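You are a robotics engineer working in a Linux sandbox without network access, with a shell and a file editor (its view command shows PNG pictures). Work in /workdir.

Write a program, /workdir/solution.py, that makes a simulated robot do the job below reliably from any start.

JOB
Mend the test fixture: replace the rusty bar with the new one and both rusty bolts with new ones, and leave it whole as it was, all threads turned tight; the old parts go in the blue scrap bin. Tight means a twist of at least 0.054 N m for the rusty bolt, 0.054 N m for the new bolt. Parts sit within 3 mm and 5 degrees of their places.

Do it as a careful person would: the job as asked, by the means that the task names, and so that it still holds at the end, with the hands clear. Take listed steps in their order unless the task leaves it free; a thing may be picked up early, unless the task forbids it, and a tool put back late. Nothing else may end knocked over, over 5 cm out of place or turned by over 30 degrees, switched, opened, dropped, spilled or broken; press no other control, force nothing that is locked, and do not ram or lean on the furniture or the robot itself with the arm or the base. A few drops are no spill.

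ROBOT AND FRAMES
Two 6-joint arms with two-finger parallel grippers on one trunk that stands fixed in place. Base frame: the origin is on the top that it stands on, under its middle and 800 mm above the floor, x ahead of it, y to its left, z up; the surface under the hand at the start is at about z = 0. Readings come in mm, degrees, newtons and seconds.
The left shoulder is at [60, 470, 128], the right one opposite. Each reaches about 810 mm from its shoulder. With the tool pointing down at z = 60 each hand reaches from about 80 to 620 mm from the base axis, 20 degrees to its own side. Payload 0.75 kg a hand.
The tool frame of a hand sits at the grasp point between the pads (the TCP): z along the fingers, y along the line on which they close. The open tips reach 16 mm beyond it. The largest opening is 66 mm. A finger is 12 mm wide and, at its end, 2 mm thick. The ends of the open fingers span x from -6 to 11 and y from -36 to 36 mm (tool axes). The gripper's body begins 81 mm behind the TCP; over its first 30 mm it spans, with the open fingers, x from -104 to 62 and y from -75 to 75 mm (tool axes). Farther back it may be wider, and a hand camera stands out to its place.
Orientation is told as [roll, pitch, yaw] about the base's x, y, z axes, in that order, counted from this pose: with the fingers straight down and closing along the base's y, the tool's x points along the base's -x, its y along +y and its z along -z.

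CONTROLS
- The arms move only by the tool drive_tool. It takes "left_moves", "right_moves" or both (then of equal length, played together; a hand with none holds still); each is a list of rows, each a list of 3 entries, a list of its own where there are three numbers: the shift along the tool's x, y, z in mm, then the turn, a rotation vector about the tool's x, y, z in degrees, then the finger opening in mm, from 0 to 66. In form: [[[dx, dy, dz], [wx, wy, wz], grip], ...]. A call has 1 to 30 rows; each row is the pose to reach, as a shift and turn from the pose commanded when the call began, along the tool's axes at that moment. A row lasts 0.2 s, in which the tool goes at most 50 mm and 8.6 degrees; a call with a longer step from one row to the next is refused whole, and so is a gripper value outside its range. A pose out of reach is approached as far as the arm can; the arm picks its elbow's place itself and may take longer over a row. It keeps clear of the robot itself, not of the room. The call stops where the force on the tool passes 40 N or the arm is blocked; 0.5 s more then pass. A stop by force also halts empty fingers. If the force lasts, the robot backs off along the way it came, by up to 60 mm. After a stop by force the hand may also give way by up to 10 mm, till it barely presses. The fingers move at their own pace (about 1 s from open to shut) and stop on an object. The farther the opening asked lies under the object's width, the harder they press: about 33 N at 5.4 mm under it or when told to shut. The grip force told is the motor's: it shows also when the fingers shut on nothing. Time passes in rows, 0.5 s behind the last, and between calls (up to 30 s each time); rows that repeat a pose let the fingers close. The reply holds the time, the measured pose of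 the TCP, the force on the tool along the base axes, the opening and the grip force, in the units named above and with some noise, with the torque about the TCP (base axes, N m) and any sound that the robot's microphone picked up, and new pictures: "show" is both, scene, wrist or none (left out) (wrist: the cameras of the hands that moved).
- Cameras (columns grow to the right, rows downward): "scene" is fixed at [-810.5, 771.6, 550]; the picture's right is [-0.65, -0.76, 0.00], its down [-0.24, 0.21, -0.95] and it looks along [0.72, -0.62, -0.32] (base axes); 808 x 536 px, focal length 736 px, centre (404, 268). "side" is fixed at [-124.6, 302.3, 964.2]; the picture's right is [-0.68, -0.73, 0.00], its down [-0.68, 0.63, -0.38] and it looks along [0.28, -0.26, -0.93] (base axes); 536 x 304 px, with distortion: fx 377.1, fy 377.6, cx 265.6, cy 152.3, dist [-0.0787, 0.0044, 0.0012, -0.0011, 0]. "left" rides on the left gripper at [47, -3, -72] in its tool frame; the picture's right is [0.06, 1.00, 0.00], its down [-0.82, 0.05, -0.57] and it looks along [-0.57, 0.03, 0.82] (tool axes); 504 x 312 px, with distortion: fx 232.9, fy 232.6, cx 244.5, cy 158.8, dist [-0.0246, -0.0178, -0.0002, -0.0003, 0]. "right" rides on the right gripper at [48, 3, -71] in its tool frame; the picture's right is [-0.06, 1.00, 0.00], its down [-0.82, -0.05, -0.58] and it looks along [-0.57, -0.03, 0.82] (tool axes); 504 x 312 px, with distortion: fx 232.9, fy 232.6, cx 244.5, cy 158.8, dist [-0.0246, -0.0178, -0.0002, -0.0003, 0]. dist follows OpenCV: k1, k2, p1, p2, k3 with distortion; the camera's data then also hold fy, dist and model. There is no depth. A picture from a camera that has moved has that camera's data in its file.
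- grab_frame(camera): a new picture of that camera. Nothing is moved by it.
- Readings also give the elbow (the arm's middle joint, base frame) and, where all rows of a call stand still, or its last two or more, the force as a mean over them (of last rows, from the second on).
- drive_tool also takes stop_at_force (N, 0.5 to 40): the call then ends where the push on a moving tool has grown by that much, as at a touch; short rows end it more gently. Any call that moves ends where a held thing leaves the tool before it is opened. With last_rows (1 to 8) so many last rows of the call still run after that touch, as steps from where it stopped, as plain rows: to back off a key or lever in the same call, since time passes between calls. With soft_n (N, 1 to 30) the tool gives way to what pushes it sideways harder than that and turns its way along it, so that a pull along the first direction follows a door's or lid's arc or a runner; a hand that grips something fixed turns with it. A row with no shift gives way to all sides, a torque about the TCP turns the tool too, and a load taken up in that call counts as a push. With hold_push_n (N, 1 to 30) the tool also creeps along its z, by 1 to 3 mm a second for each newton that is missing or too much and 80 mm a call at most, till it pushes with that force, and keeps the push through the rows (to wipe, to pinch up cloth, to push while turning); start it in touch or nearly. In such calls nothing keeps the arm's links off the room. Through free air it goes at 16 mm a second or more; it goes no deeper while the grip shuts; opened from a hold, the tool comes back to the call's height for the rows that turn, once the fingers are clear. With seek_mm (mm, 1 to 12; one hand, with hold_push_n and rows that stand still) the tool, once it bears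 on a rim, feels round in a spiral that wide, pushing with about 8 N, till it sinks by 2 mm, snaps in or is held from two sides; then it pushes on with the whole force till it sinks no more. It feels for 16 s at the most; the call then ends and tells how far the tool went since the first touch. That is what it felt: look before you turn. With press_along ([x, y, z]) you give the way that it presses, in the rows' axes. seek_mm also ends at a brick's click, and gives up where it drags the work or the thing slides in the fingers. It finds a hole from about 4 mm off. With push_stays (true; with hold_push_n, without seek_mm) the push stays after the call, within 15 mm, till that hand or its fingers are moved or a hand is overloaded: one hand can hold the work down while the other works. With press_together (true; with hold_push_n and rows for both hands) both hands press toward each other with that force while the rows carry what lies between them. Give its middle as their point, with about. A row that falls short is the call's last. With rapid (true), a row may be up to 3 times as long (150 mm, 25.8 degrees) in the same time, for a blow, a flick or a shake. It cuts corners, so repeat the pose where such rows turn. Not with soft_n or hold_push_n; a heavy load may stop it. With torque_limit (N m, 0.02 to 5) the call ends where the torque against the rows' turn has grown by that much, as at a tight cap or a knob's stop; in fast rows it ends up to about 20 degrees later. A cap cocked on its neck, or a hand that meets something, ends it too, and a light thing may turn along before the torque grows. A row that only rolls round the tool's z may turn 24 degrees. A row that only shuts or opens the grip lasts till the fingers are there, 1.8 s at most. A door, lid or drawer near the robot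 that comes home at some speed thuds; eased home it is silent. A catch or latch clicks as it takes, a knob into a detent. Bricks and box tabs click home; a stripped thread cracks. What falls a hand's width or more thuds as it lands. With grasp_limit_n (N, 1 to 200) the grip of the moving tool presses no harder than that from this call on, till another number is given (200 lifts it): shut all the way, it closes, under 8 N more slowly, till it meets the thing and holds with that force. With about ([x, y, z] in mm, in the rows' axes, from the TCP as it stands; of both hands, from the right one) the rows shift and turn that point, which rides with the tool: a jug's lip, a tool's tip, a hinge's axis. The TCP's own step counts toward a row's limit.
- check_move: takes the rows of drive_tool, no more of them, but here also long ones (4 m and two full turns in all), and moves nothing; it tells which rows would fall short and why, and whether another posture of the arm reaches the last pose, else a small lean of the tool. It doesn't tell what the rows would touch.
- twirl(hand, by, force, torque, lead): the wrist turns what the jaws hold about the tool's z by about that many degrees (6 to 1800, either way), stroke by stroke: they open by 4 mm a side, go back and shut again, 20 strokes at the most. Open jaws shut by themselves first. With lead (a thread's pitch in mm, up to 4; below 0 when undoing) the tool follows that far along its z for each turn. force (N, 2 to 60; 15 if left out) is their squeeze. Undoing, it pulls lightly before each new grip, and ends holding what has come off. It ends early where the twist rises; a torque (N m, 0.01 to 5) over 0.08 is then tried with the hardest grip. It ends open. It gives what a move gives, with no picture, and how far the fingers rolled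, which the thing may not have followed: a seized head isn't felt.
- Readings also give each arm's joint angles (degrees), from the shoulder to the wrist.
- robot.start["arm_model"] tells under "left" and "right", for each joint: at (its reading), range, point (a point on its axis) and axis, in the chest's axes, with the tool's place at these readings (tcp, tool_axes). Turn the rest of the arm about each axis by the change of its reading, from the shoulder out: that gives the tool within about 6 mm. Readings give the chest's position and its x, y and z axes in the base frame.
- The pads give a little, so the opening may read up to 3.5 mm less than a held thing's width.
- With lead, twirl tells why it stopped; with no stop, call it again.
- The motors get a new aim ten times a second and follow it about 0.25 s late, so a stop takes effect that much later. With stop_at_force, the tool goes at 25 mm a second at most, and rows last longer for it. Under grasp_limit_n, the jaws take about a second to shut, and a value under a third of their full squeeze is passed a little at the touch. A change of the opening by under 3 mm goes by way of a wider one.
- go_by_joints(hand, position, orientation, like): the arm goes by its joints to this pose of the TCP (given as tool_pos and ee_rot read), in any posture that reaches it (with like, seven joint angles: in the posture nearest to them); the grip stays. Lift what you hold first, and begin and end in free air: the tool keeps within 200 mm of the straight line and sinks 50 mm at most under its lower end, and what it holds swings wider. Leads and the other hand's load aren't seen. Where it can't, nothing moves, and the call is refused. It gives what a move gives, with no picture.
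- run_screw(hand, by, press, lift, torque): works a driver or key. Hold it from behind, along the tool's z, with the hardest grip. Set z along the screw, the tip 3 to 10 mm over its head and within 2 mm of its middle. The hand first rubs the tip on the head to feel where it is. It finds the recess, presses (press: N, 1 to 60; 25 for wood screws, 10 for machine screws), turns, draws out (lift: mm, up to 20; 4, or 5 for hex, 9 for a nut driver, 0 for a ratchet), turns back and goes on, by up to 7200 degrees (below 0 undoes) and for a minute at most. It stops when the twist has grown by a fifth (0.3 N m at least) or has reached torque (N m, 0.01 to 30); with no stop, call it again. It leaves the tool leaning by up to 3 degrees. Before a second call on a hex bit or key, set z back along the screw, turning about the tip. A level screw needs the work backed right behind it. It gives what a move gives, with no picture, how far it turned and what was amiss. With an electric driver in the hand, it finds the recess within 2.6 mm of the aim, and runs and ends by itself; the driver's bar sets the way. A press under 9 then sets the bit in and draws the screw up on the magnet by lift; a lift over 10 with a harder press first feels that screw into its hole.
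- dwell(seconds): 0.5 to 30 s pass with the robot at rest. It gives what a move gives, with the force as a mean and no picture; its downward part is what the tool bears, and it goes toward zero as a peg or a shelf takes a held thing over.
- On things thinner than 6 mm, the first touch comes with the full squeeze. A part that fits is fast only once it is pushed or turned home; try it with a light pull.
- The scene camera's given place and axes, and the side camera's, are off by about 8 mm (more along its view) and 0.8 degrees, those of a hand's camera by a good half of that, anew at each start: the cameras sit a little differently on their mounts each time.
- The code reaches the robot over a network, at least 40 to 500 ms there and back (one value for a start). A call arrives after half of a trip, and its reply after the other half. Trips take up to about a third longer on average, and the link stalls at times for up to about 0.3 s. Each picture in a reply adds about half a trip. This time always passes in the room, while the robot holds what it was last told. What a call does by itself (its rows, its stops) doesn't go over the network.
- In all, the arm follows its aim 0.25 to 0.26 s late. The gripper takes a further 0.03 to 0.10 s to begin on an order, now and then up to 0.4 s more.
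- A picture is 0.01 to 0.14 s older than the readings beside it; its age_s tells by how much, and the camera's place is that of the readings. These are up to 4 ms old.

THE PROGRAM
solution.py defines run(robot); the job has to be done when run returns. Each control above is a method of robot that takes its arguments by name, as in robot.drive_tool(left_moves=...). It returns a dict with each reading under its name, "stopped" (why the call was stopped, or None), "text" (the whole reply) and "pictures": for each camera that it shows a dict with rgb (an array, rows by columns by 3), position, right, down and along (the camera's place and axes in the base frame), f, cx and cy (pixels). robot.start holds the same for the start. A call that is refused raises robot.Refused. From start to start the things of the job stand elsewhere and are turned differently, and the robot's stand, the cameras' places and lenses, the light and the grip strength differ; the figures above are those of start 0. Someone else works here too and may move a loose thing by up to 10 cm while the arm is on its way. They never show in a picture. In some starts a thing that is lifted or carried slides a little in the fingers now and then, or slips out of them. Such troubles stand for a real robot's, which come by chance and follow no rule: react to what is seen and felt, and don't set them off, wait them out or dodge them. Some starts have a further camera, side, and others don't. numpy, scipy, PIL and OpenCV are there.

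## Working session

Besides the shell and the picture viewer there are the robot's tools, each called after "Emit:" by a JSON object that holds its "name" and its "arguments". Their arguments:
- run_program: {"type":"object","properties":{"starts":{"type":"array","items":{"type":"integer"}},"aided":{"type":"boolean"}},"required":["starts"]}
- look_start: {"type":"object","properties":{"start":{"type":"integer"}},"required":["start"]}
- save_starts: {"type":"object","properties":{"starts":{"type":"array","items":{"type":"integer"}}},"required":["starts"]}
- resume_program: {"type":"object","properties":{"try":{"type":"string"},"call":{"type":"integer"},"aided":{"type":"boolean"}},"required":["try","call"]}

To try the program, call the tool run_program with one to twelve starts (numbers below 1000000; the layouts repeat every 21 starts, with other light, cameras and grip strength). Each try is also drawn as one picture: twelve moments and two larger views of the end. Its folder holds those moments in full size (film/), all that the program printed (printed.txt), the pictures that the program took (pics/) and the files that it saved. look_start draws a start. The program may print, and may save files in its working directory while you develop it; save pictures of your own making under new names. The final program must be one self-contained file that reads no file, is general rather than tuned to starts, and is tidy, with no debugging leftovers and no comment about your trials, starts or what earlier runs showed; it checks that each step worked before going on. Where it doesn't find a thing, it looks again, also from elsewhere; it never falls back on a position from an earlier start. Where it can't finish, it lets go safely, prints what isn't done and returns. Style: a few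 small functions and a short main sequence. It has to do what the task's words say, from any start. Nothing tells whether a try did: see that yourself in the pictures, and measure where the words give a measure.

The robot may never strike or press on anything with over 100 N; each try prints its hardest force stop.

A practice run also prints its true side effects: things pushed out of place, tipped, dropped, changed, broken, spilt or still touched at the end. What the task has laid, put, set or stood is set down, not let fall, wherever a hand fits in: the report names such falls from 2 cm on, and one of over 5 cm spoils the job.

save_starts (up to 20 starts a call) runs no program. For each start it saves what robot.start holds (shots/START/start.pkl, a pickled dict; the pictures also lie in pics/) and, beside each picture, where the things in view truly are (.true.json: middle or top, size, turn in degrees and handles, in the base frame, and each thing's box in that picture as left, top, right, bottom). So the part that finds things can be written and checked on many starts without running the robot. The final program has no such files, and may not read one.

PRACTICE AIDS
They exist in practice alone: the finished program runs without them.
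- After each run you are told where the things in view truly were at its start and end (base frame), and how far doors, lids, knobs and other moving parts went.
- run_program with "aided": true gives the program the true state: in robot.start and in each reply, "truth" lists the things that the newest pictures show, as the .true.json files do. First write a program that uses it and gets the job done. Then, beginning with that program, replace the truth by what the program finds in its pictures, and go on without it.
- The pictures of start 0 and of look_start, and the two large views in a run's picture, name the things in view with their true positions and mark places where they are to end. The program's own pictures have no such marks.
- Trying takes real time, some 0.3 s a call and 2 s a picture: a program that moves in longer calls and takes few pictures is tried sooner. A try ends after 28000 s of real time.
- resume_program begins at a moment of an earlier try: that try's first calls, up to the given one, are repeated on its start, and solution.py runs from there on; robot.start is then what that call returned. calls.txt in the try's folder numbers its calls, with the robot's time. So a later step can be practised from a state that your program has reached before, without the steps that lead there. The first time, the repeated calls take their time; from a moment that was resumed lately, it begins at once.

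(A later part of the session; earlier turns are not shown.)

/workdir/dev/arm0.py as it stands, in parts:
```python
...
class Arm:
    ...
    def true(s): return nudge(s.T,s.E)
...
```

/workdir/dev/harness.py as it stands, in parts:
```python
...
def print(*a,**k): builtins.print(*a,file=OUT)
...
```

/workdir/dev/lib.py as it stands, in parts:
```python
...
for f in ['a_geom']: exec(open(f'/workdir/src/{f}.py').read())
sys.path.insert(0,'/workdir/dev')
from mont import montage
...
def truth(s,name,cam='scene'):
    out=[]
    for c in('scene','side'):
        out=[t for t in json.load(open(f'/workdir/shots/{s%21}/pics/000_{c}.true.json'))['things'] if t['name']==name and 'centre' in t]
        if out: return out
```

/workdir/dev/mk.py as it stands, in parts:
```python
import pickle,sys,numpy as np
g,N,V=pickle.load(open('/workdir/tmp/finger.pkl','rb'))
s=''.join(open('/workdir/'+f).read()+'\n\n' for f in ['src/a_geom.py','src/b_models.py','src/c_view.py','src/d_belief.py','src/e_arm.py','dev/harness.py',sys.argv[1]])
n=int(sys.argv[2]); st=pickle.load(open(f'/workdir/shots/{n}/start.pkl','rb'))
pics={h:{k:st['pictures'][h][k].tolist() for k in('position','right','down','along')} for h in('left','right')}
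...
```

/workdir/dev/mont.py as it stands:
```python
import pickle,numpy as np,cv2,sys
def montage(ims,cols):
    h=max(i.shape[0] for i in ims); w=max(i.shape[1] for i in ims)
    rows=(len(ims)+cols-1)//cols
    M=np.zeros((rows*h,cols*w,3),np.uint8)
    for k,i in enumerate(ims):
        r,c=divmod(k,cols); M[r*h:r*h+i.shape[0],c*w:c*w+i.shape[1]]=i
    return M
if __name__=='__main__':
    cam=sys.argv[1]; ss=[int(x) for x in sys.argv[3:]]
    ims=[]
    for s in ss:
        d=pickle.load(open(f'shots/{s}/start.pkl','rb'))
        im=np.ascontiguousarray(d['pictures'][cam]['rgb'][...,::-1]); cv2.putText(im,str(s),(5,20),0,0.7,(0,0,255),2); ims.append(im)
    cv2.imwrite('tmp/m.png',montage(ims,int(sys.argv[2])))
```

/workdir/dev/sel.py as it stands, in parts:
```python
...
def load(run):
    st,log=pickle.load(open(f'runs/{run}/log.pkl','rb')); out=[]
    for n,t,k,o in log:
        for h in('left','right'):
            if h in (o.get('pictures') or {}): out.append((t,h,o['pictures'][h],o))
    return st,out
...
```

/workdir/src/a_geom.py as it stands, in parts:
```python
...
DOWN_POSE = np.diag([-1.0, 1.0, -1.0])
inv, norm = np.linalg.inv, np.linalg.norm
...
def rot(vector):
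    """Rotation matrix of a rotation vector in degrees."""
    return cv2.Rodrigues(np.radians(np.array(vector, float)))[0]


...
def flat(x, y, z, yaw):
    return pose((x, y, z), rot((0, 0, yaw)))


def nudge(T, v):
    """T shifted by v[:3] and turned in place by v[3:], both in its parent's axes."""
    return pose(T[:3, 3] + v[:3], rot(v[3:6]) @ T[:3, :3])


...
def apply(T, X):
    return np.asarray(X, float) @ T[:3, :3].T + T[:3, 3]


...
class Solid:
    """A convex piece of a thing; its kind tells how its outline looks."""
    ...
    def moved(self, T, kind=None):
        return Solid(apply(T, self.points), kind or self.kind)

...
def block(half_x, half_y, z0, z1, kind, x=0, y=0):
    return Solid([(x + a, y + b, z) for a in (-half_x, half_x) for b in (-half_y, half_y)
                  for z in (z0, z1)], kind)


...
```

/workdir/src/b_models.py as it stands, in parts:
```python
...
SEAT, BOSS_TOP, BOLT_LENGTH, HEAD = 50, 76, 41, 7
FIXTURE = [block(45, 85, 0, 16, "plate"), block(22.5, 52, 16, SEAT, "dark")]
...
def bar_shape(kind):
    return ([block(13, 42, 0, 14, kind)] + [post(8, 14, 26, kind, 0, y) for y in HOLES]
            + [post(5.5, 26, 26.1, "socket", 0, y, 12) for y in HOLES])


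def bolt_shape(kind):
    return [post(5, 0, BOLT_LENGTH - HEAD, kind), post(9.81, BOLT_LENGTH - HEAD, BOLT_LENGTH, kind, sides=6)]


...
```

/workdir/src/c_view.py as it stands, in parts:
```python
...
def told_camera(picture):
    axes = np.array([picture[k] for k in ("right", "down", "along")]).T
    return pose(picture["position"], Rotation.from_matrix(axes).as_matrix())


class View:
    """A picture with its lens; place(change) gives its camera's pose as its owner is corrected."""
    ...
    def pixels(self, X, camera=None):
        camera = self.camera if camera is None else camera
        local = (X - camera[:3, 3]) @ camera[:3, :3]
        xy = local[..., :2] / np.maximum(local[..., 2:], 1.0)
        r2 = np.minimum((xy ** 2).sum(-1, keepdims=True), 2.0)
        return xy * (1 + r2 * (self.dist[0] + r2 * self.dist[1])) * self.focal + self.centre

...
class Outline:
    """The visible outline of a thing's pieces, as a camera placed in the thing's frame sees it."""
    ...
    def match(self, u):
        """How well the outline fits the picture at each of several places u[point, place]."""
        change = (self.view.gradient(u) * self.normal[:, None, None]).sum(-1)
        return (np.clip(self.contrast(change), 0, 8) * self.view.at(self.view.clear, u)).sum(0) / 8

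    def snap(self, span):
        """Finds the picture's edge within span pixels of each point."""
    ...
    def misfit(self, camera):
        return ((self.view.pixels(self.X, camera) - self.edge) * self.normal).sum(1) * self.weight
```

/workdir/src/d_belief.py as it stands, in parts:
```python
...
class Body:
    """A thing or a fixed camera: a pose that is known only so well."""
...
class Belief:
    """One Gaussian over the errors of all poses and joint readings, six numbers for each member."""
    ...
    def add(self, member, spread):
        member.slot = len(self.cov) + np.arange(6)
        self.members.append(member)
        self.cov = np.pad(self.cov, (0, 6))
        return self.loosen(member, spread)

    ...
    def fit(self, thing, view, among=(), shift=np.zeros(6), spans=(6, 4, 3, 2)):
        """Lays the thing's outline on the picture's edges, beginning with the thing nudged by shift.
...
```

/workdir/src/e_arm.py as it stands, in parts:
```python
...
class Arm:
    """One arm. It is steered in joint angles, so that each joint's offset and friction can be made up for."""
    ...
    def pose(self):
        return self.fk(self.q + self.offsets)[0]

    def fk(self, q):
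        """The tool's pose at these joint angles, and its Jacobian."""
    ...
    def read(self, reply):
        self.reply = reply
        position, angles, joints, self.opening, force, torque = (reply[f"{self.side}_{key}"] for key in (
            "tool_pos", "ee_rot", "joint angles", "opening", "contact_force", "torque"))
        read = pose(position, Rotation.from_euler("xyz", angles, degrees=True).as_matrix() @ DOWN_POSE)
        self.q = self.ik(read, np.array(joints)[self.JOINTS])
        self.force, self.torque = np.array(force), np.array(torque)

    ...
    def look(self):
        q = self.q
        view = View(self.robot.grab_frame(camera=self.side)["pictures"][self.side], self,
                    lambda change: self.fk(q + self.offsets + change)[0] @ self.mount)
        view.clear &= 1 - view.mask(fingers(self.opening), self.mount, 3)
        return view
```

```bash
cd /workdir && cat $(ls -d runs/* | tail -1)/out.txt | python3 -c "
import sys,re
s=sys.stdin.read()
s=re.sub(r'\n\s+\[\(\[[\d\., -]+\], (-?\d+)\.0, \d+\)\]( \[\(\[([\d\., -]+)\], (-?\d+))?.*',lambda m:' bolt '+m[1]+' '+(m[4] or ''),s); print(s)"
```

```text
   see fix 0.64 247 moved [ 0.6  2.9  2.  -0.8  0.8  3.1] at [120.1 -17.6   0. ] -0.3 offs [ 0.  -0.3  0.2 -0.7 -0.7 -2.6]
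   see fix 0.69 220 moved [-0.  -0.  -0.1 -0.2 -0.   0.1] at [120.4 -17.6   0. ] -0.2 offs [ 0.1 -0.3  0.1 -1.  -0.7 -2.6]
 222.4 gripped [-1.   0.3 -0.7  0.   0.1 -0.3] F [-0.2  0.1  0.3] Tz -0.05 op 16.4 
 223.9 4 [-0.9  0.4 -0.5  0.   0.   0.1] F [-0.1  2.7  1. ] Tz -0.05 op 16.4  bolt -155 -90
 225.5 8 [-0.5  0.4 -0.5  0.1  0.1 -0. ] F [ 0.3  2.2 -0.3] Tz -0.02 op 16.4  bolt -159 -90
 227.1 12 [-0.2  0.5 -0.3  0.2  0.   0.1] F [ 0.4  0.7 -0.2] Tz 0.01 op 16.4  bolt -163 -90
 228.7 16 [ 0.1  0.5 -0.4  0.2  0.  -0. ] F [-0.5 -4.2 -1.3] Tz -0.02 op 16.4  bolt -167 -90
 230.3 20 [ 0.1  0.5 -0.5  0.1  0.1 -0.1] F [-0.5 -1.7  0.3] Tz -0.01 op 16.4  bolt -171 -90
 232.0 24 [ 0.3  0.4 -0.5  0.1  0.  -0. ] F [ 0.1 -3.2 -2.1] Tz 0.07 op 16.4  bolt -175 -90
 233.6 28 [ 0.6  0.4  0.3  0.1 -0.1  0.2] F [0.1 3.7 3.9] Tz 0.05 op 16.4  bolt -178 -90
 235.3 32 [ 1.   0.3  0.3  0.2 -0.   0.1] F [ 0.  -2.2 -1.3] Tz 0.03 op 16.4  bolt 178 -90
 237.0 36 [ 1.2  0.2  0.3  0.1 -0.1  0.1] F [ 0.5 -1.  -0.4] Tz 0.02 op 16.4  bolt 174 -90
 238.6 40 [1.4 0.4 0.4 0.1 0.  0.2] F [-0.7  0.  -0.5] Tz 0.01 op 16.4  bolt 171 -90
 240.3 44 [1.5 0.2 0.4 0.2 0.  0.6] F [0.6 1.2 0.3] Tz 0.09 op 16.4  bolt 167 -90
 241.9 48 [ 1.8  0.3  0.1 -0.  -0.   0.4] F [1.4 1.  0.1] Tz 0.15 op 16.4  bolt 164 -90
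 243.5 52 [ 2.   0.2  0.2  0.3 -0.   1. ] F [ 0.3 -0.1 -0.1] Tz 0.19 op 16.5  bolt 162 -90
 245.1 56 [ 2.6  0.4  0.1 -0.1 -0.1  0.6] F [0.  0.3 0.5] Tz 0.1 op 16.6  bolt 162 -90
 246.7 60 [ 2.8  1.1  0.4  0.3 -0.2  0.9] F [ 2.6  4.1 -0.1] Tz 0.14 op 17.0  bolt 162 -90
 248.3 64 [ 3.5  1.   0.5  0.5 -0.2  0.7] F [ 1.3  3.1 -0.4] Tz 0.17 op 17.2  bolt 162 -90
 249.9 68 [ 4.   1.2  0.2  0.3 -0.2  0.4] F [2.8 5.5 0.6] Tz 0.11 op 17.4  bolt 162 -90
 251.5 72 [ 4.4  1.5  0.6  0.6 -0.3  0.5] F [2.3 5.4 0.2] Tz 0.15 op 17.4  bolt 162 -90 bolt 162 
 262.5 gripped [ 1.7  0.1 -0.1  0.2  0.1 -0.5] F [-0.6 -2.9 -0.3] Tz -0.07 op 16.2 
 264.1 -6 [ 1.4  0.1 -0.2  0.1 -0.1 -0.5] F [0.4 2.9 0.1] Tz -0.08 op 16.2  bolt 168 
 265.9 -12 [ 1.2 -0.1 -0.1 -0.1  0.  -0.4] F [0.5 6.6 3.7] Tz -0.07 op 16.2  bolt 174 
 267.6 -18 [ 0.8  0.1  0.1  0.2 -0.1 -0.1] F [-0.9 -3.5 -1.7] Tz -0.03 op 16.2  bolt 180 
 269.2 -24 [ 0.5  0.2  0.1 -0.2  0.1 -0. ] F [0.2 0.  0.3] Tz 0.0 op 16.1  bolt -174 
 270.8 -30 [-0.   0.1  0.  -0.1 -0.   0.1] F [1.1 4.5 1.8] Tz -0.03 op 16.2  bolt -168 
 273.0 -36 [-0.5 -0.1  0.2  0.2  0.1  0.1] F [ 0.3 -2.2 -1. ] Tz -0.04 op 16.3  bolt -161 
 274.6 -42 [-0.5 -0.3 -0.1 -0.4  0.   0.1] F [-0.6 -0.2  0.4] Tz -0.02 op 16.3  bolt -155 
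 276.2 -48 [-1.  -0.2  0.3 -0.1  0.1  0.1] F [0.1 1.2 0.4] Tz -0.04 op 16.3  bolt -149 
 277.9 -54 [-1.2 -0.5  0.  -0.1  0.1  0.1] F [-1.2 -2.9  0.2] Tz -0.07 op 16.3  bolt -143 
 279.5 -60 [-1.4 -0.5  0.2 -0.2  0.1  0.1] F [-1.2 -0.2 -0.2] Tz -0.02 op 16.3  bolt -137 
 281.1 -66 [-1.7 -0.9  0.2 -0.4  0.2  0.1] F [-1.9 -5.3  0.8] Tz -0.01 op 16.3  bolt -131 
 282.7 -72 [-1.9 -1.3 -0.  -0.2  0.   0.1] F [-1.1 -5.7 -0.4] Tz -0.03 op 16.3  bolt -125 
```

```bash
cd /workdir && python3 - <<'EOF'
import pickle,sys,cv2,numpy as np
sys.path.insert(0,'dev')
from mont import montage
ims=[]
for run,idx in(('011_start0',[0,1,4]),('012_start0',[0,1,2])):
    st,L=pickle.load(open(f'runs/{run}/log.pkl','rb')); n=0; last=None
    for name,tag,k,o in L:
        if name=='drive_tool': last=o
        else:
            if n in idx:
                print(run,n,last['right_tool_pos'],last['right_ee_rot'],last['right_opening']); ims.append(cv2.resize(np.ascontiguousarray(o['pictures']['right']['rgb'][:210,150:330,::-1]),None,fx=2,fy=2,interpolation=cv2.INTER_CUBIC))
            n+=1
cv2.imwrite('tmp/m.png',montage(ims,3))
EOF
```

```text
011_start0 0 [119.8, -76.3, 160.8] [0.0, 0.1, 90.2] 16.3
011_start0 1 [118.3, -50.7, 137.7] [1.1, 0.1, 86.8] 16.3
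011_start0 4 [118.7, -50.6, 90.6] [-0.9, 0.3, -64.2] 16.2
012_start0 0 [119.3, -43.6, 130.4] [0.2, 0.0, 89.6] 30.5
012_start0 1 [117.3, -43.4, 103.2] [0.8, 1.2, 86.4] 30.5
012_start0 2 [115.5, -43.1, 91.4] [1.2, 0.3, 111.8] 16.4
```

View /workdir/tmp/m.png

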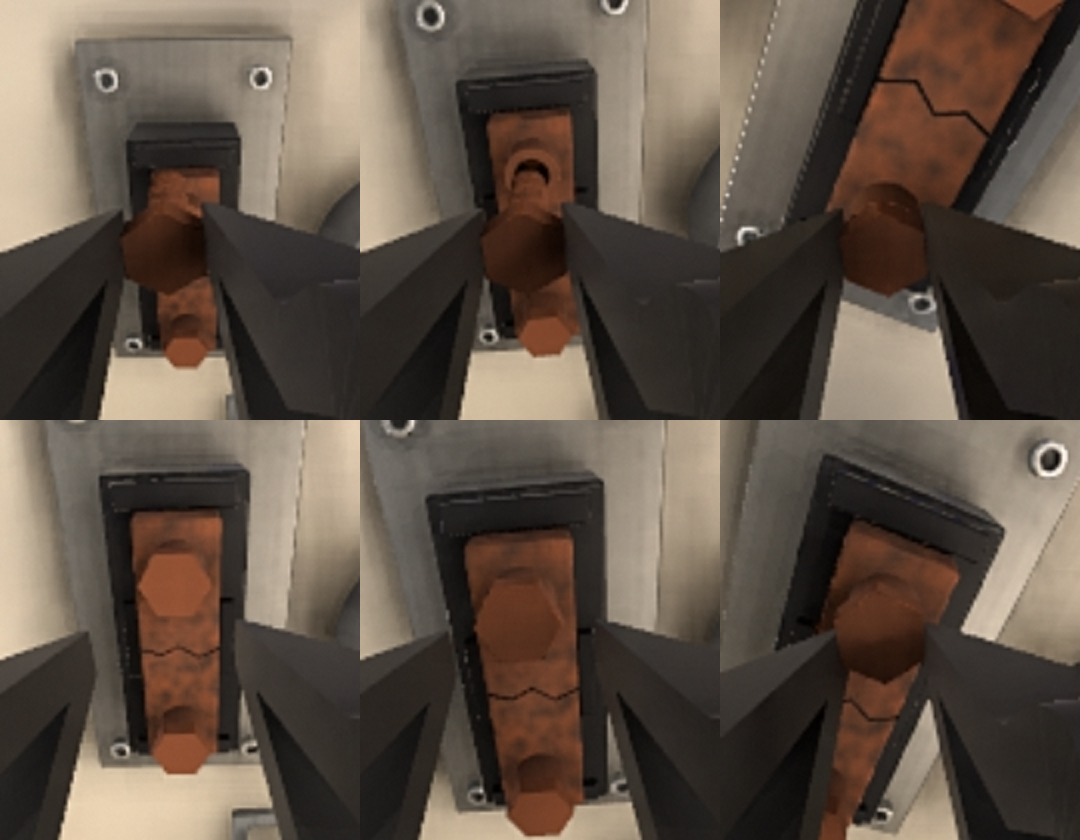

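```bash
cd /workdir && cat > dev/lab.py <<'EOF'
import sys,pickle,json,glob,time,os
sys.path.insert(0,'/workdir/dev')
from mont import montage
for _f in sorted(glob.glob('/workdir/src/*.py')): exec(compile(open(_f).read(),_f,'exec'))
np.set_printoptions(suppress=True,linewidth=170,precision=2)
_g,_N,_V=pickle.load(open('/workdir/tmp/finger.pkl','rb'))
def tool(x,y,z,yaw,pitch=0): return pose((x,y,z),rot((0,0,yaw))@rot((0,pitch,0))@DOWN_POSE)
def shot(n): return pickle.load(open(f'/workdir/shots/{n}/start.pkl','rb'))
class Fake:
    def __init__(s,start): s.start=start; s.pic=None
    def grab_frame(s,camera): return {'pictures':{camera:s.pic}}
def arms(n):
    B=Belief(); rb=Fake(shot(n)); A={h:Arm(rb,h,B) for h in('left','right')}
    for h in A: A[h].mount=nudge(_N[h],_V[(n,h)])
    return B,A
def views(run,A):
    st,L=pickle.load(open(f'/workdir/runs/{run}/log.pkl','rb')); last=st; out=[]
    for name,tag,k,o in L:
        if 'right_tool_pos' in o: last=o
        for h in A:
            if h in (o.get('pictures') or {}):
                A[h].read(last); A[h].robot.pic=o['pictures'][h]; v=A[h].look(); v.tag=tag; v.side=h; v.truth=o.get('truth'); v.q=A[h].q; v.opening=A[h].opening; out.append(v)
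    return out
def tpose(v): return v.owner.fk(v.q+v.owner.offsets)[0]
def draw(view,o=None,Z=2,box=None,text=''):
    x0,y0,x1,y1=box or (0,0,view.rgb.shape[1],view.rgb.shape[0])
    im=cv2.resize(np.ascontiguousarray(view.rgb[y0:y1,x0:x1,::-1]).astype(np.uint8),None,fx=Z,fy=Z,interpolation=cv2.INTER_CUBIC)
    for oo in ([] if o is None else o if isinstance(o,list) else [o]):
      for u,w,sh,seen in zip(oo.u,oo.weight,oo.shift,oo.seen):
        if seen: cv2.circle(im,tuple(int(a) for a in np.clip((u-[x0,y0]+.5)*Z,-1e4,1e4)),1 if Z>2 else 0,(0,255,0) if w>.25 and abs(sh)<.9 else (255,0,255) if w>.25 else (255,200,0),-1)
    cv2.putText(im,text,(3,14),0,.5,(0,0,255),1)
    return im
def outline(thing,v,among=()): return Outline(thing.solids,v,inv(thing.pose)@v.camera,among=among).snap(2)
def coarse(thing,v,R=9,among=()):
    cam=lambda x,C=v.camera:inv(nudge(thing.pose,x))@C
    o=Outline(thing.solids,v,cam(np.zeros(6)),among=among)
    xs=[np.r_[a,b,0,0,0,c] for a in np.arange(-R,R+.1,1.5) for b in np.arange(-R,R+.1,1.5) for c in ((-3,0,3) if R>9 else (0,))]
    return xs[o.match(np.stack([v.pixels(o.X,cam(x)) for x in xs],1)).argmax()]
def show(ims,cols): cv2.imwrite('/workdir/tmp/m.png',montage(ims,cols))
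def truth(s,name):
    for c in('scene','side'):
        out=[t for t in json.load(open(f'/workdir/shots/{s%21}/pics/000_{c}.true.json'))['things'] if t['name']==name and 'centre' in t]
        if out: return out
EOF
cat > dev/t9.py <<'EOF'
from lab import *
B,A=arms(0); V=views('012_start0',A)
F=B.add(Body(flat(120,-20,0,0),FIXTURE+[s.moved(flat(0,0,SEAT,0)) for s in bar_shape('rust')[:3]]+[bolt_shape('rust')[1].moved(flat(0,28,42,0))]),[3,3,.3,.1,.1,1])
hid=[bolt_shape('hidden')[1].moved(flat(0,-28,42,0))]; ims=[]
for v in V[:2]:
    x=coarse(F,v,9,hid); sh,n,ad=B.fit(F,v,hid,x); ad(); print(x,sh,n,F.pose[:3,3],A['right'].offsets)
    ims.append(draw(v,outline(F,v,hid),4,(170,0,310,215)))
show(ims,2)
EOF
python3 dev/t9.py
```

```text
[-1.5  0.   0.   0.   0.   0. ] 0.6396761133603239 247 [120.08 -17.67   0.01] [ 0.04 -0.34  0.18 -0.72 -0.72 -2.61]
[0. 0. 0. 0. 0. 0.] 0.6954545454545454 220 [120.42 -17.46  -0.01] [ 0.18 -0.32  0.16 -0.99 -0.75 -2.5 ]
```

View /workdir/tmp/m.png

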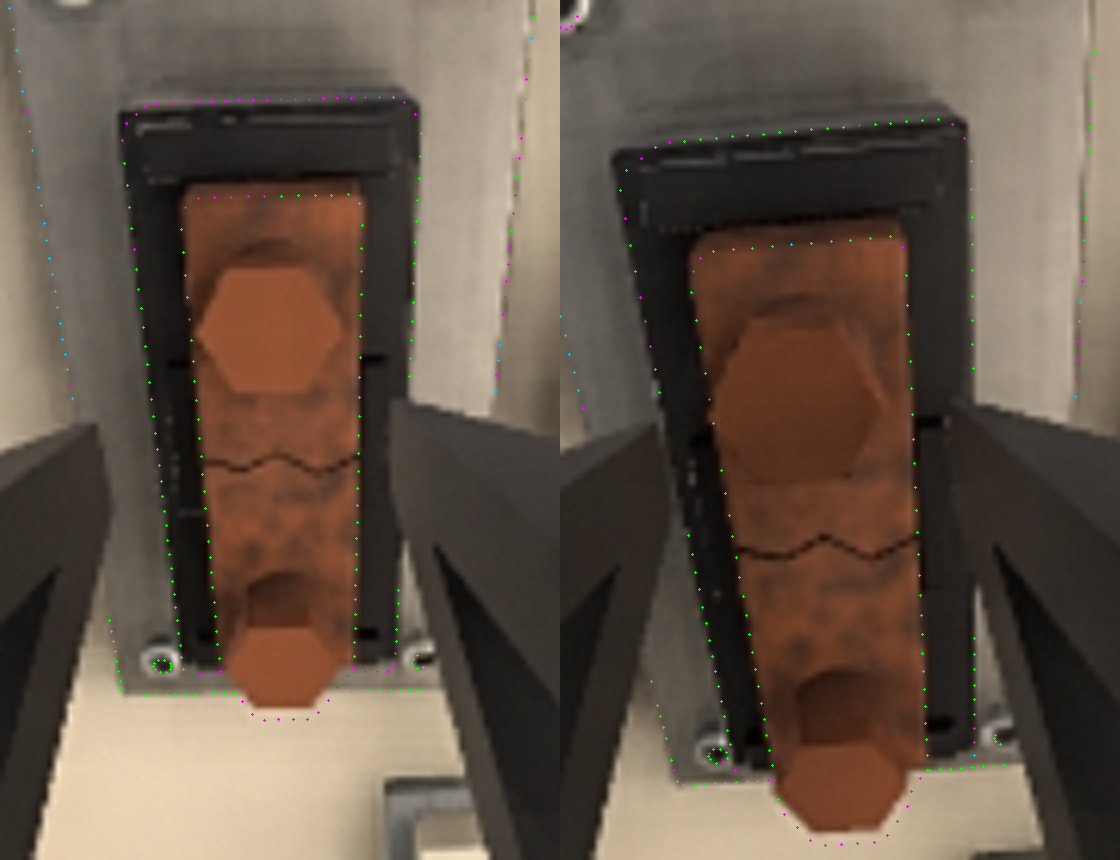

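```bash
cd /workdir && cat > dev/t10.py <<'EOF'
from lab import *
ims=[]
for s in (0,2,4):
    B,A=arms(s); V=[v for v in views(f'005_start{s}',A) if v.tag=='bin']; t=truth(s,'blue scrap bin')[0]; print(s,t,len(V),[tpose(v)[:3,3].round() for v in V])
    for v in V[:2]: ims.append(draw(v,None,1))
show(ims,2)
EOF
python3 dev/t10.py
```

```text
0 {'name': 'blue scrap bin', 'centre': [55.0, -216.0, 38.0], 'size': [105.0, 139.0, 76.0], 'yaw': -123.0, 'tilt': 0, 'foot_top_z': [0.0, 76.0], 'box': [467, 273, 539, 334]} 3 [array([ 199., -302.,  215.]), array([  77., -208.,  202.]), array([  66., -202.,  134.])]
2 {'name': 'blue scrap bin', 'centre': [57.0, -293.0, 38.0], 'size': [105.0, 139.0, 76.0], 'yaw': -104.0, 'tilt': 0, 'foot_top_z': [0.0, 76.0], 'box': [491, 357, 682, 509]} 3 [array([ 199., -300.,  215.]), array([  79., -284.,  204.]), array([  70., -283.,  132.])]
4 {'name': 'blue scrap bin', 'centre': [138.0, -262.0, 38.0], 'size': [105.0, 139.0, 76.0], 'yaw': -114.0, 'tilt': 0, 'foot_top_z': [0.0, 76.0], 'box': [461, 250, 568, 334]} 3 [array([ 199., -303.,  216.]), array([ 158., -252.,  203.]), array([ 150., -248.,  134.])]
```

View /workdir/tmp/m.png

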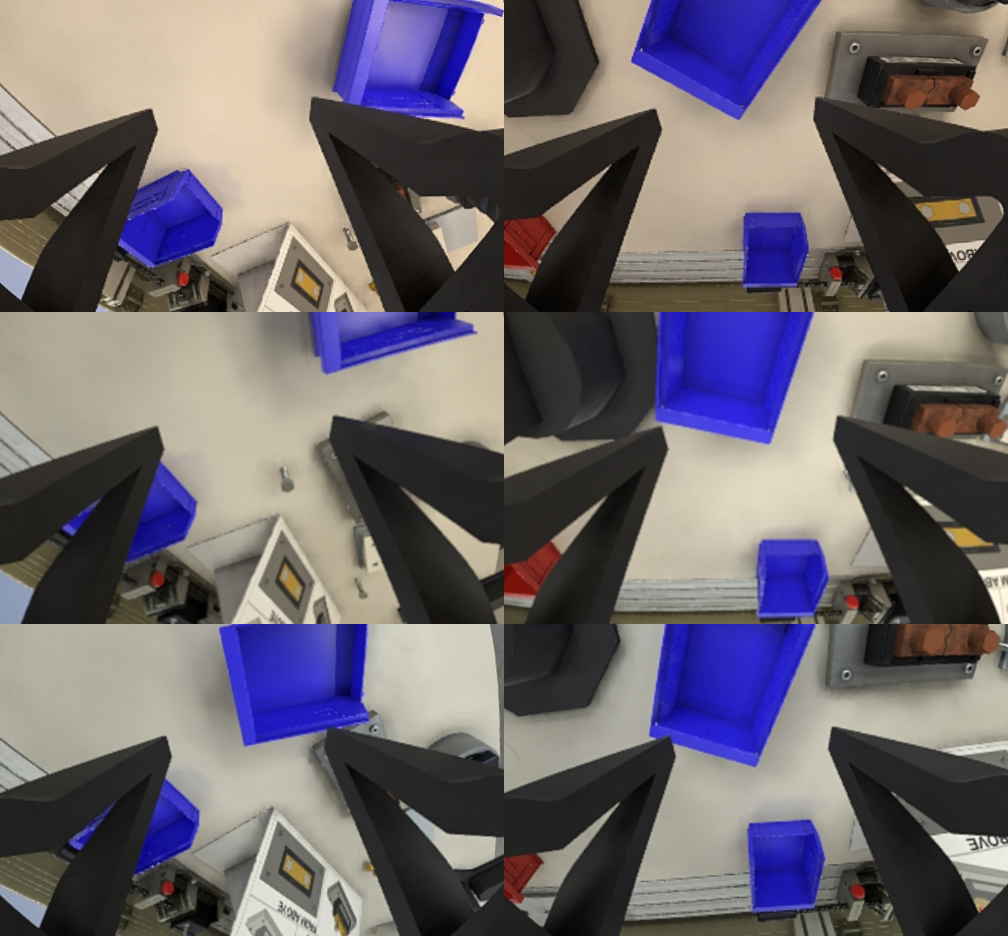

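```bash
cd /workdir && cat > dev/t11.py <<'EOF'
from lab import *
ims=[]
for s,cam,name in [(2,'scene','blue scrap bin'),(7,'scene','blue scrap bin'),(11,'scene','blue scrap bin'),(2,'side','blue scrap bin'),(2,'scene','spares board'),(3,'scene','spares board')]:
    t=[t for t in json.load(open(f'shots/{s}/pics/000_{cam}.true.json'))['things'] if t['name']==name and 'box' in t]
    if not t: continue
    b=t[0]['box']; c=np.array([b[0]+b[2],b[1]+b[3]])//2; r=int(max(b[2]-b[0],b[3]-b[1])*.6); im=np.pad(shot(s)['pictures'][cam]['rgb'],((200,200),(200,200),(0,0)))[200+c[1]-r:200+c[1]+r,200+c[0]-r:200+c[0]+r,::-1]
    ims.append(cv2.resize(im,(300,300),interpolation=cv2.INTER_CUBIC))
show(ims,3)
for s in range(0,40,3): print(s,np.round(shot(s)['pictures']['scene']['position']),np.round(shot(s)['pictures']['side']['position']))
EOF
python3 dev/t11.py
```

```text
0 [-810.  772.  550.] [-125.  302.  964.]
3 [-480.  650.  313.] [-184. -240.  971.]
6 [ -742. -1005.   611.] [ 199.  -18. 1173.]
9 [-262. -693.  347.] [-122. -104.  975.]
12 [-514.  747.  550.] [-296.  -84. 1096.]
15 [-281.  672.  425.] [-138. -228.  969.]
18 [ -864. -1329.   707.] [ 150.  168. 1125.]
21 [-288. -658.  515.] [-161.  252.  970.]
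24 [-722. 1358.  524.] [  61.   63. 1051.]
27 [-509. -757.  521.] [-193.  113. 1136.]
30 [-523. -860.  641.] [-147. -176.  951.]
33 [-472.  784.  531.] [-206.  229. 1102.]
36 [-273.  685.  338.] [-159. -125.  970.]
39 [ -564. -1072.   605.] [-365.  113. 1397.]
```

View /workdir/tmp/m.png

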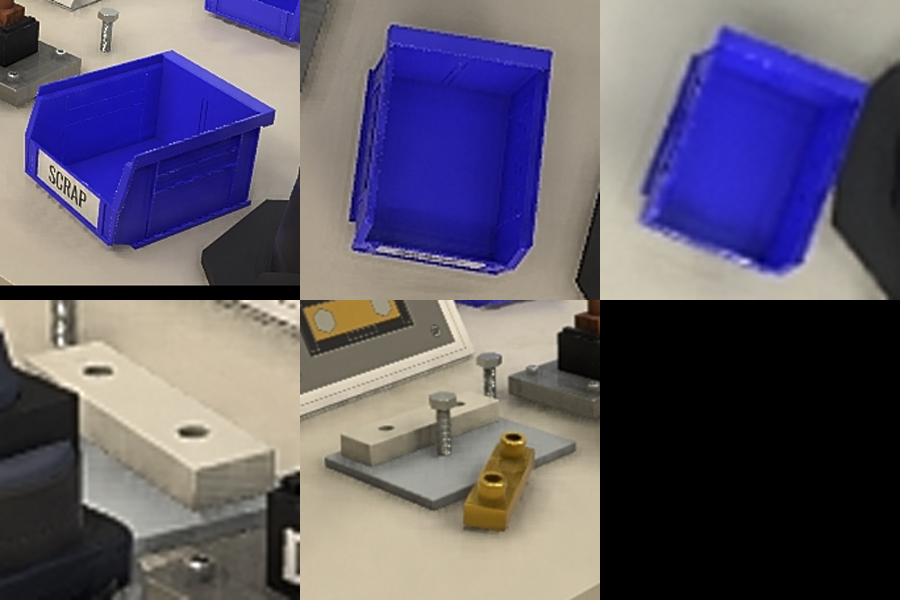

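```bash
cd /workdir && cat > dev/t12.py <<'EOF'
from lab import *
for s in range(21):
    L=truth(s,'fixture leaflet')[0]; T=flat(*L['centre'][:2],0,L['yaw']+90); a,b=apply(T,[(-96.5,-210,0),(-96.5,210,0)])
    d=[]
    for n in('new bar','new bolt'):
        for t in truth(s,n) or []:
            p=apply(inv(T),t['centre']); d.append(f"({t['centre'][0]:.0f},{t['centre'][1]:.0f},{t['centre'][2]:.0f}|{-96.5-p[0]:.0f})")
    print(s,'foot',a[:2].round(),b[:2].round(),*d)
# bin hull from the fixed cameras
def model(g):
    w0,w1,f0,f1,f2,b0,b1,h1,h2,w2=g
    return [Solid([(sx*w,y,z) for sx in(-1,1) for w,y,z in[(w0,f0,0),(w0,b0,0),(w2,f1,h1),(w1,f2,76),(w1,b0+2,76)]],'blue'),Solid([(sx*52.5,y,z) for sx in(-1,1) for y in(b0,b1) for z in(h2,76)],'blue')]
g=np.array([50,50,-55,-69.5,-45,55,69.5,36,62,48.]); D=[]
for s in range(40):
    t=truth(s,'blue scrap bin')[0]; T=flat(*t['centre'][:2],0,t['yaw'])
    for c in('scene',):
        p=shot(s)['pictures'][c]; v=View(p,None,None); C=inv(T)@told_camera(p)
        o=Outline(model(g),v,C,4); m=lambda x:inv(flat(x[0],x[1],x[2],0))@C
        xs=[(a,b,c) for a in range(-24,25,3) for b in range(-24,25,3) for c in range(-18,19,3)]
        x=xs[o.match(np.stack([v.pixels(o.X,m(x)) for x in xs],1)).argmax()]; D.append([v,m(x)])
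def step(L):
    global g
    H=np.zeros((10,10));b=np.zeros(10);sh=[]
    for d in D:
        v,C=d
        for _ in range(2):
            o=Outline(model(g),v,C,4).snap(L); r=least_squares(lambda x:np.r_[o.misfit(nudge(C,x)),x*[.1,.1,.1,1,1,1]],np.zeros(6),loss='soft_l1',f_scale=.5); C=d[1]=nudge(C,r.x)
        o=Outline(model(g),v,C,4).snap(L); good=(o.weight>.5); sh.append((good&(abs(o.shift)<1)).mean())
        if sh[-1]<.4: continue
        S=model(g); rays=o.X-C[:3,3]
        def sd(S):
            out=[]
            for so in S:
                h=ConvexHull(v.pixels(so.points,C)).equations; out.append((o.u@h[:,:2].T+h[:,2]).max(1))
            return np.min(out,0)
        s0=sd(S); Jg=np.array([-(sd(model(g+.2*e))-s0)/.2 for e in np.eye(10)]).T
        Jc=np.array([((v.pixels(o.X,nudge(C,e*.01))-o.u)*o.normal).sum(1)/.01 for e in np.eye(6)]).T
        J=np.c_[Jg,Jc]; w=good/(1+(o.shift/1)**2); A=J.T@(J*w[:,None])+np.diag(np.r_[np.zeros(10),.01,.01,.01,1,1,1]); c=J.T@(w*o.shift); K=A[:10,10:]@inv(A[10:,10:]); H+=A[:10,:10]-K@A[10:,:10]; b+=c[:10]-K@c[10:]
    H+=np.eye(10)*.5; H[6,6]+=1e4; g=g+np.linalg.solve(H,b); return np.median(sh)
for L in(5,5,4,3,3,2): m=step(L)
print(g,m)
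ims=[]
for i in(2,7,9,23):
    v,C=D[i]; o=Outline(model(g),v,C,4).snap(2); c=o.u.mean(0).astype(int).clip(110,[690,425]); ims.append(draw(v,o,2,(c[0]-110,c[1]-100,c[0]+110,c[1]+100)))
show(ims,2)
EOF
python3 dev/t12.py
```

```text
0 foot [282. -15.] [253. 404.] (176,276,13|86) (202,59,20|75) (45,290,20|216)
1 foot [268. -28.] [275. 392.] (43,230,21|229) (218,219,20|54) (197,131,20|74)
2 foot [266. -61.] [295. 358.] (84,161,21|197) (214,214,20|71) (224,-138,20|37)
3 foot [259. -39.] [215. 379.] (23,158,18|214) (158,40,20|92) (96,141,28|143)
4 foot [265. -89.] [243. 331.] (152,207,18|97) (58,251,20|189) (128,55,20|129)
5 foot [289. -80.] [260. 339.] (223,52,13|57) (231,140,20|43) (219,186,20|52)
6 foot [234.  70.] [234. 490.] (-6,274,18|240) (180,226,20|54) (202,326,20|32)
7 foot [218.  59.] [218. 479.] (168,305,17|50) (22,237,20|196) (32,294,20|186)
8 foot [ 271. -127.] [242. 292.] (26,252,13|218) (25,90,20|231) (211,24,20|50)
9 foot [287. -11.] [258. 408.] (205,29,13|79) (170,147,20|106) (215,318,20|49)
10 foot [ 240. -100.] [247. 320.] (77,182,21|168) (124,257,20|122) (203,5,20|39)
11 foot [257. -40.] [293. 379.] (81,203,21|196) (203,-38,20|54) (78,51,20|186)Traceback (most recent call last):
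  File "/workdir/dev/t12.py", line 3, in <module>
    L=truth(s,'fixture leaflet')[0]; T=flat(*L['centre'][:2],0,L['yaw']+90); a,b=apply(T,[(-96.5,-210,0),(-96.5,210,0)])
      ~~~~~~~~~~~~~~~~~~~~~~~~~~^^^
TypeError: 'NoneType' object is not subscriptable
```

View /workdir/tmp/m.png

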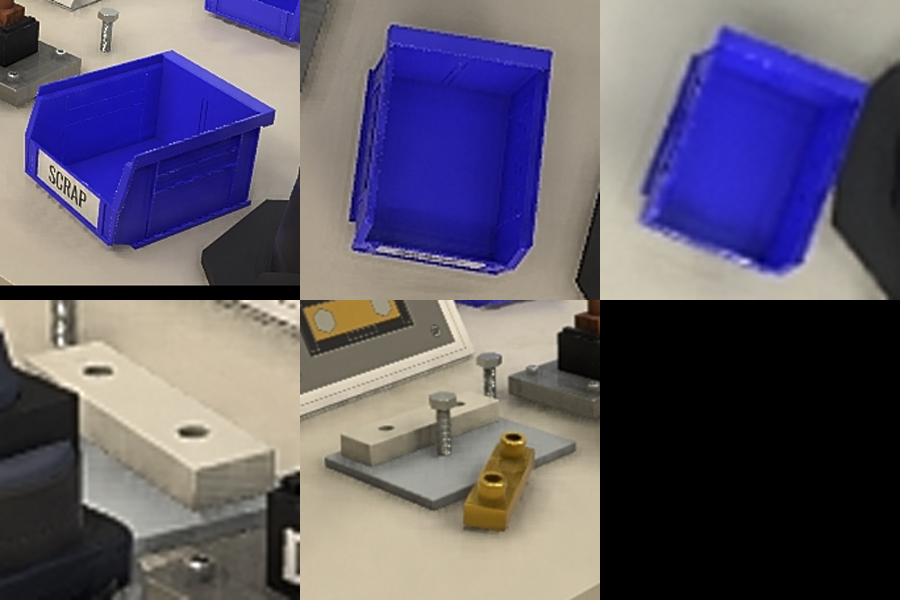

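```bash
cd /workdir && python3 - <<'EOF'
s=open('dev/lab.py').read()
a=s.index('def truth(')
s=s[:a]+'''def truth(s,name):
    out={}
    for f in glob.glob(f'/workdir/shots/{s%21}/pics/*.true.json')+glob.glob(f'/workdir/shots/{s%21+21}/pics/*.true.json'):
        for t in json.load(open(f))['things']:
            if t['name']==name and 'centre' in t: out[tuple(np.round(np.array(t['centre'])/8))]=t
    L=[]
    for t in out.values():
        if all(norm(np.subtract(t['centre'],u['centre']))>8 for u in L): L.append(t)
    return L
'''
open('dev/lab.py','w').write(s)
EOF
sed -i 's/for s in range(21):/for s in range(12,21):/' dev/t12.py; python3 dev/t12.py
```

```text
Traceback (most recent call last):
  File "/workdir/dev/t12.py", line 3, in <module>
    L=truth(s,'fixture leaflet')[0]; T=flat(*L['centre'][:2],0,L['yaw']+90); a,b=apply(T,[(-96.5,-210,0),(-96.5,210,0)])
      ~~~~~~~~~~~~~~~~~~~~~~~~~~^^^
IndexError: list index out of range
```

```bash
cd /workdir && sed -i "s/L=truth(s,'fixture leaflet')\[0\]/L=(truth(s,'fixture leaflet') or [dict(centre=[999,0],yaw=-90)])[0]/" dev/t12.py; python3 dev/t12.py
```

```text
12 foot [ 902. -210.] [902. 210.] (-3,170,13|906) (220,64,20|682) (210,-50,20|692)
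13 foot [284.  32.] [277. 452.] (65,230,21|216) (227,104,20|56) (136,310,7|143)
14 foot [260. -72.] [275. 348.] (199,214,13|71) (52,106,28|214) (132,233,20|139)
15 foot [ 268. -133.] [246. 287.] (137,258,13|110) (71,132,28|182) (218,72,20|39)
16 foot [278. -66.] [300. 354.] (100,283,13|196) (225,30,20|58) (229,155,20|60)
17 foot [ 291. -132.] [276. 288.] (220,142,13|61) (86,234,20|192) (148,47,20|137)
18 foot [227.  47.] [271. 465.] (82,197,21|160) (182,177,20|58) (89,328,20|167)
19 foot [229. -25.] [265. 394.] (130,259,13|123) (105,40,20|129) (168,66,20|68)
20 foot [247.  48.] [276. 467.] (28,243,19|232) (205,254,20|56) (203,170,20|52)Traceback (most recent call last):
  File "/workdir/dev/t12.py", line 15, in <module>
    t=truth(s,'blue scrap bin')[0]; T=flat(*t['centre'][:2],0,t['yaw'])
      ~~~~~~~~~~~~~~~~~~~~~~~~~^^^
IndexError: list index out of range
```

View /workdir/tmp/m.png

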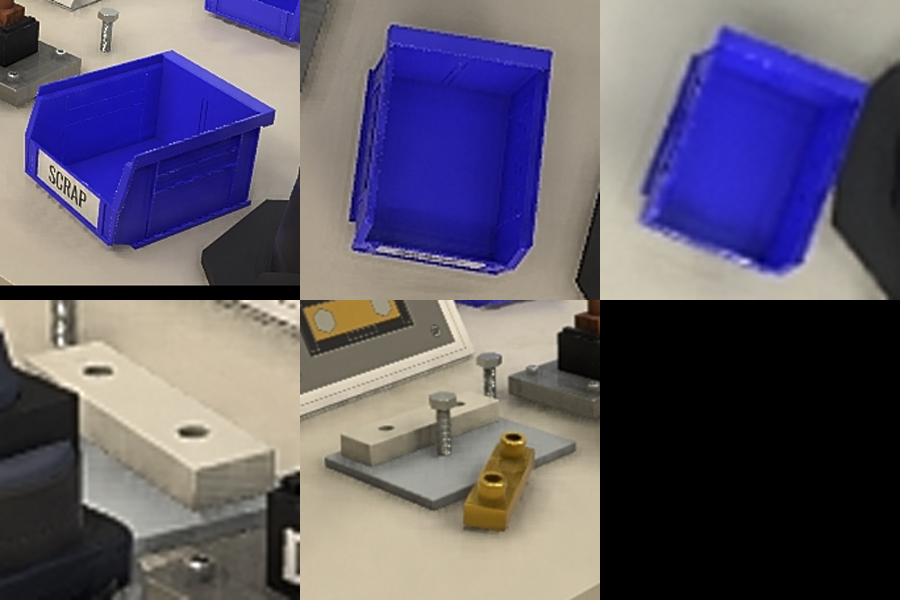

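```bash
cd /workdir && python3 - <<'EOF'
s=open('dev/t12.py').read()
s=s.replace("for s in range(12,21):","for s in ():").replace("    t=truth(s,'blue scrap bin')[0];","    if not truth(s,'blue scrap bin'): continue\n    t=truth(s,'blue scrap bin')[0];")
open('dev/t12.py','w').write(s)
EOF
python3 dev/t12.py
```

```text
[ 52.49  50.71 -60.85 -68.83 -57.92  57.23  69.5   30.83  64.13  52.19] 0.7380952380952381
```

View /workdir/tmp/m.png

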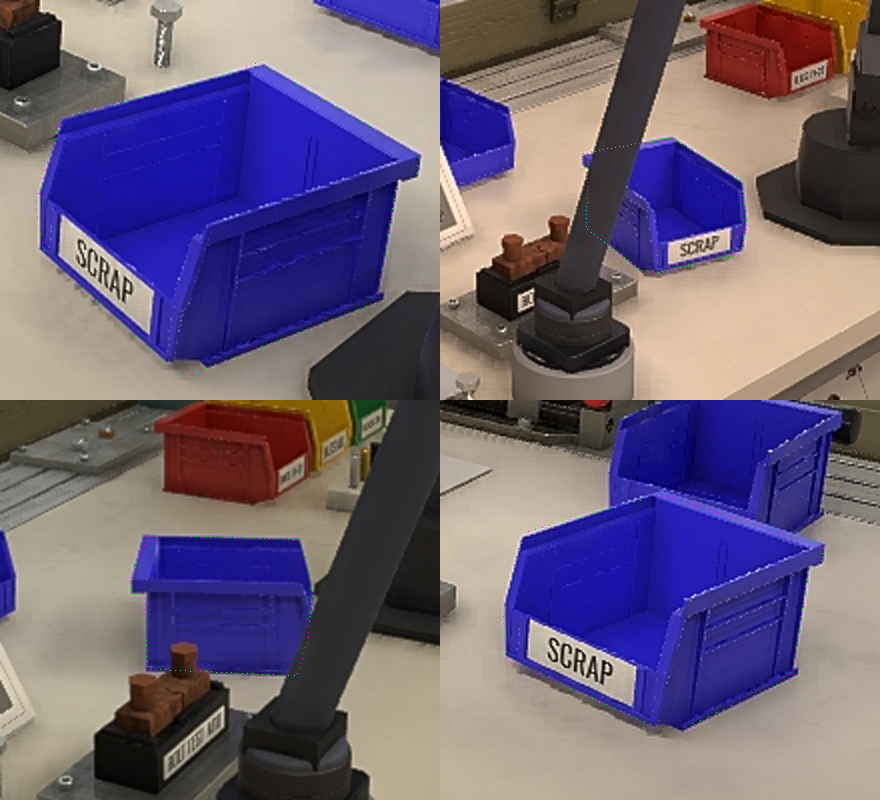

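```bash
cd /workdir && cat > dev/t13.py <<'EOF'
from lab import *
def hand(o):
    F=[Solid([(x,s*(o/2+y),z) for x,y,z in[(-1,0,16),(9,0,17),(-1,2,16),(9,2,17),(-18,0,-30),(18,0,-30),(-14,22,-30),(16,22,-30),(-28,0,-62),(26,0,-62),(-25,38,-62),(25,38,-62)]],'finger') for s in(-1,1)]
    return F+[block(32,75,-111,-62,'finger'),block(20,22,-100,-62,'finger',42),Solid([(x,y,z) for x,z in[(-30,-95),(-104,-100),(-125,-125),(-100,-150),(-30,-150)] for y in(-25,25)],'finger')]
ims=[]
for s,h in[(3,'left'),(9,'right'),(15,'left'),(21,'right'),(36,'left'),(15,'right')]:
    B,A=arms(s); p=shot(s)['pictures']['scene']; v=View(p,None,lambda c,p=p:told_camera(p)); T=A[h].pose
    c=v.pixels(apply(T,(-20,0,-60))).astype(int); r=int(135*p['f']/norm(T[:3,3]-p['position'])); Z=170/r
    im=cv2.resize(np.pad((v.rgb[...,::-1]/255)**.55*255,((300,300),(300,300),(0,0)))[300+c[1]-r:300+c[1]+r,300+c[0]-r:300+c[0]+r].astype(np.uint8),(340,340),interpolation=cv2.INTER_CUBIC)
    for so in hand(66): cv2.polylines(im,[cv2.convexHull(((v.pixels(apply(T,so.points))-c+r)*Z).astype(np.int32))],True,(0,255,0),1)
    ims.append(im)
show(ims,3)
EOF
python3 dev/t13.py
```

```text
(no output)
```

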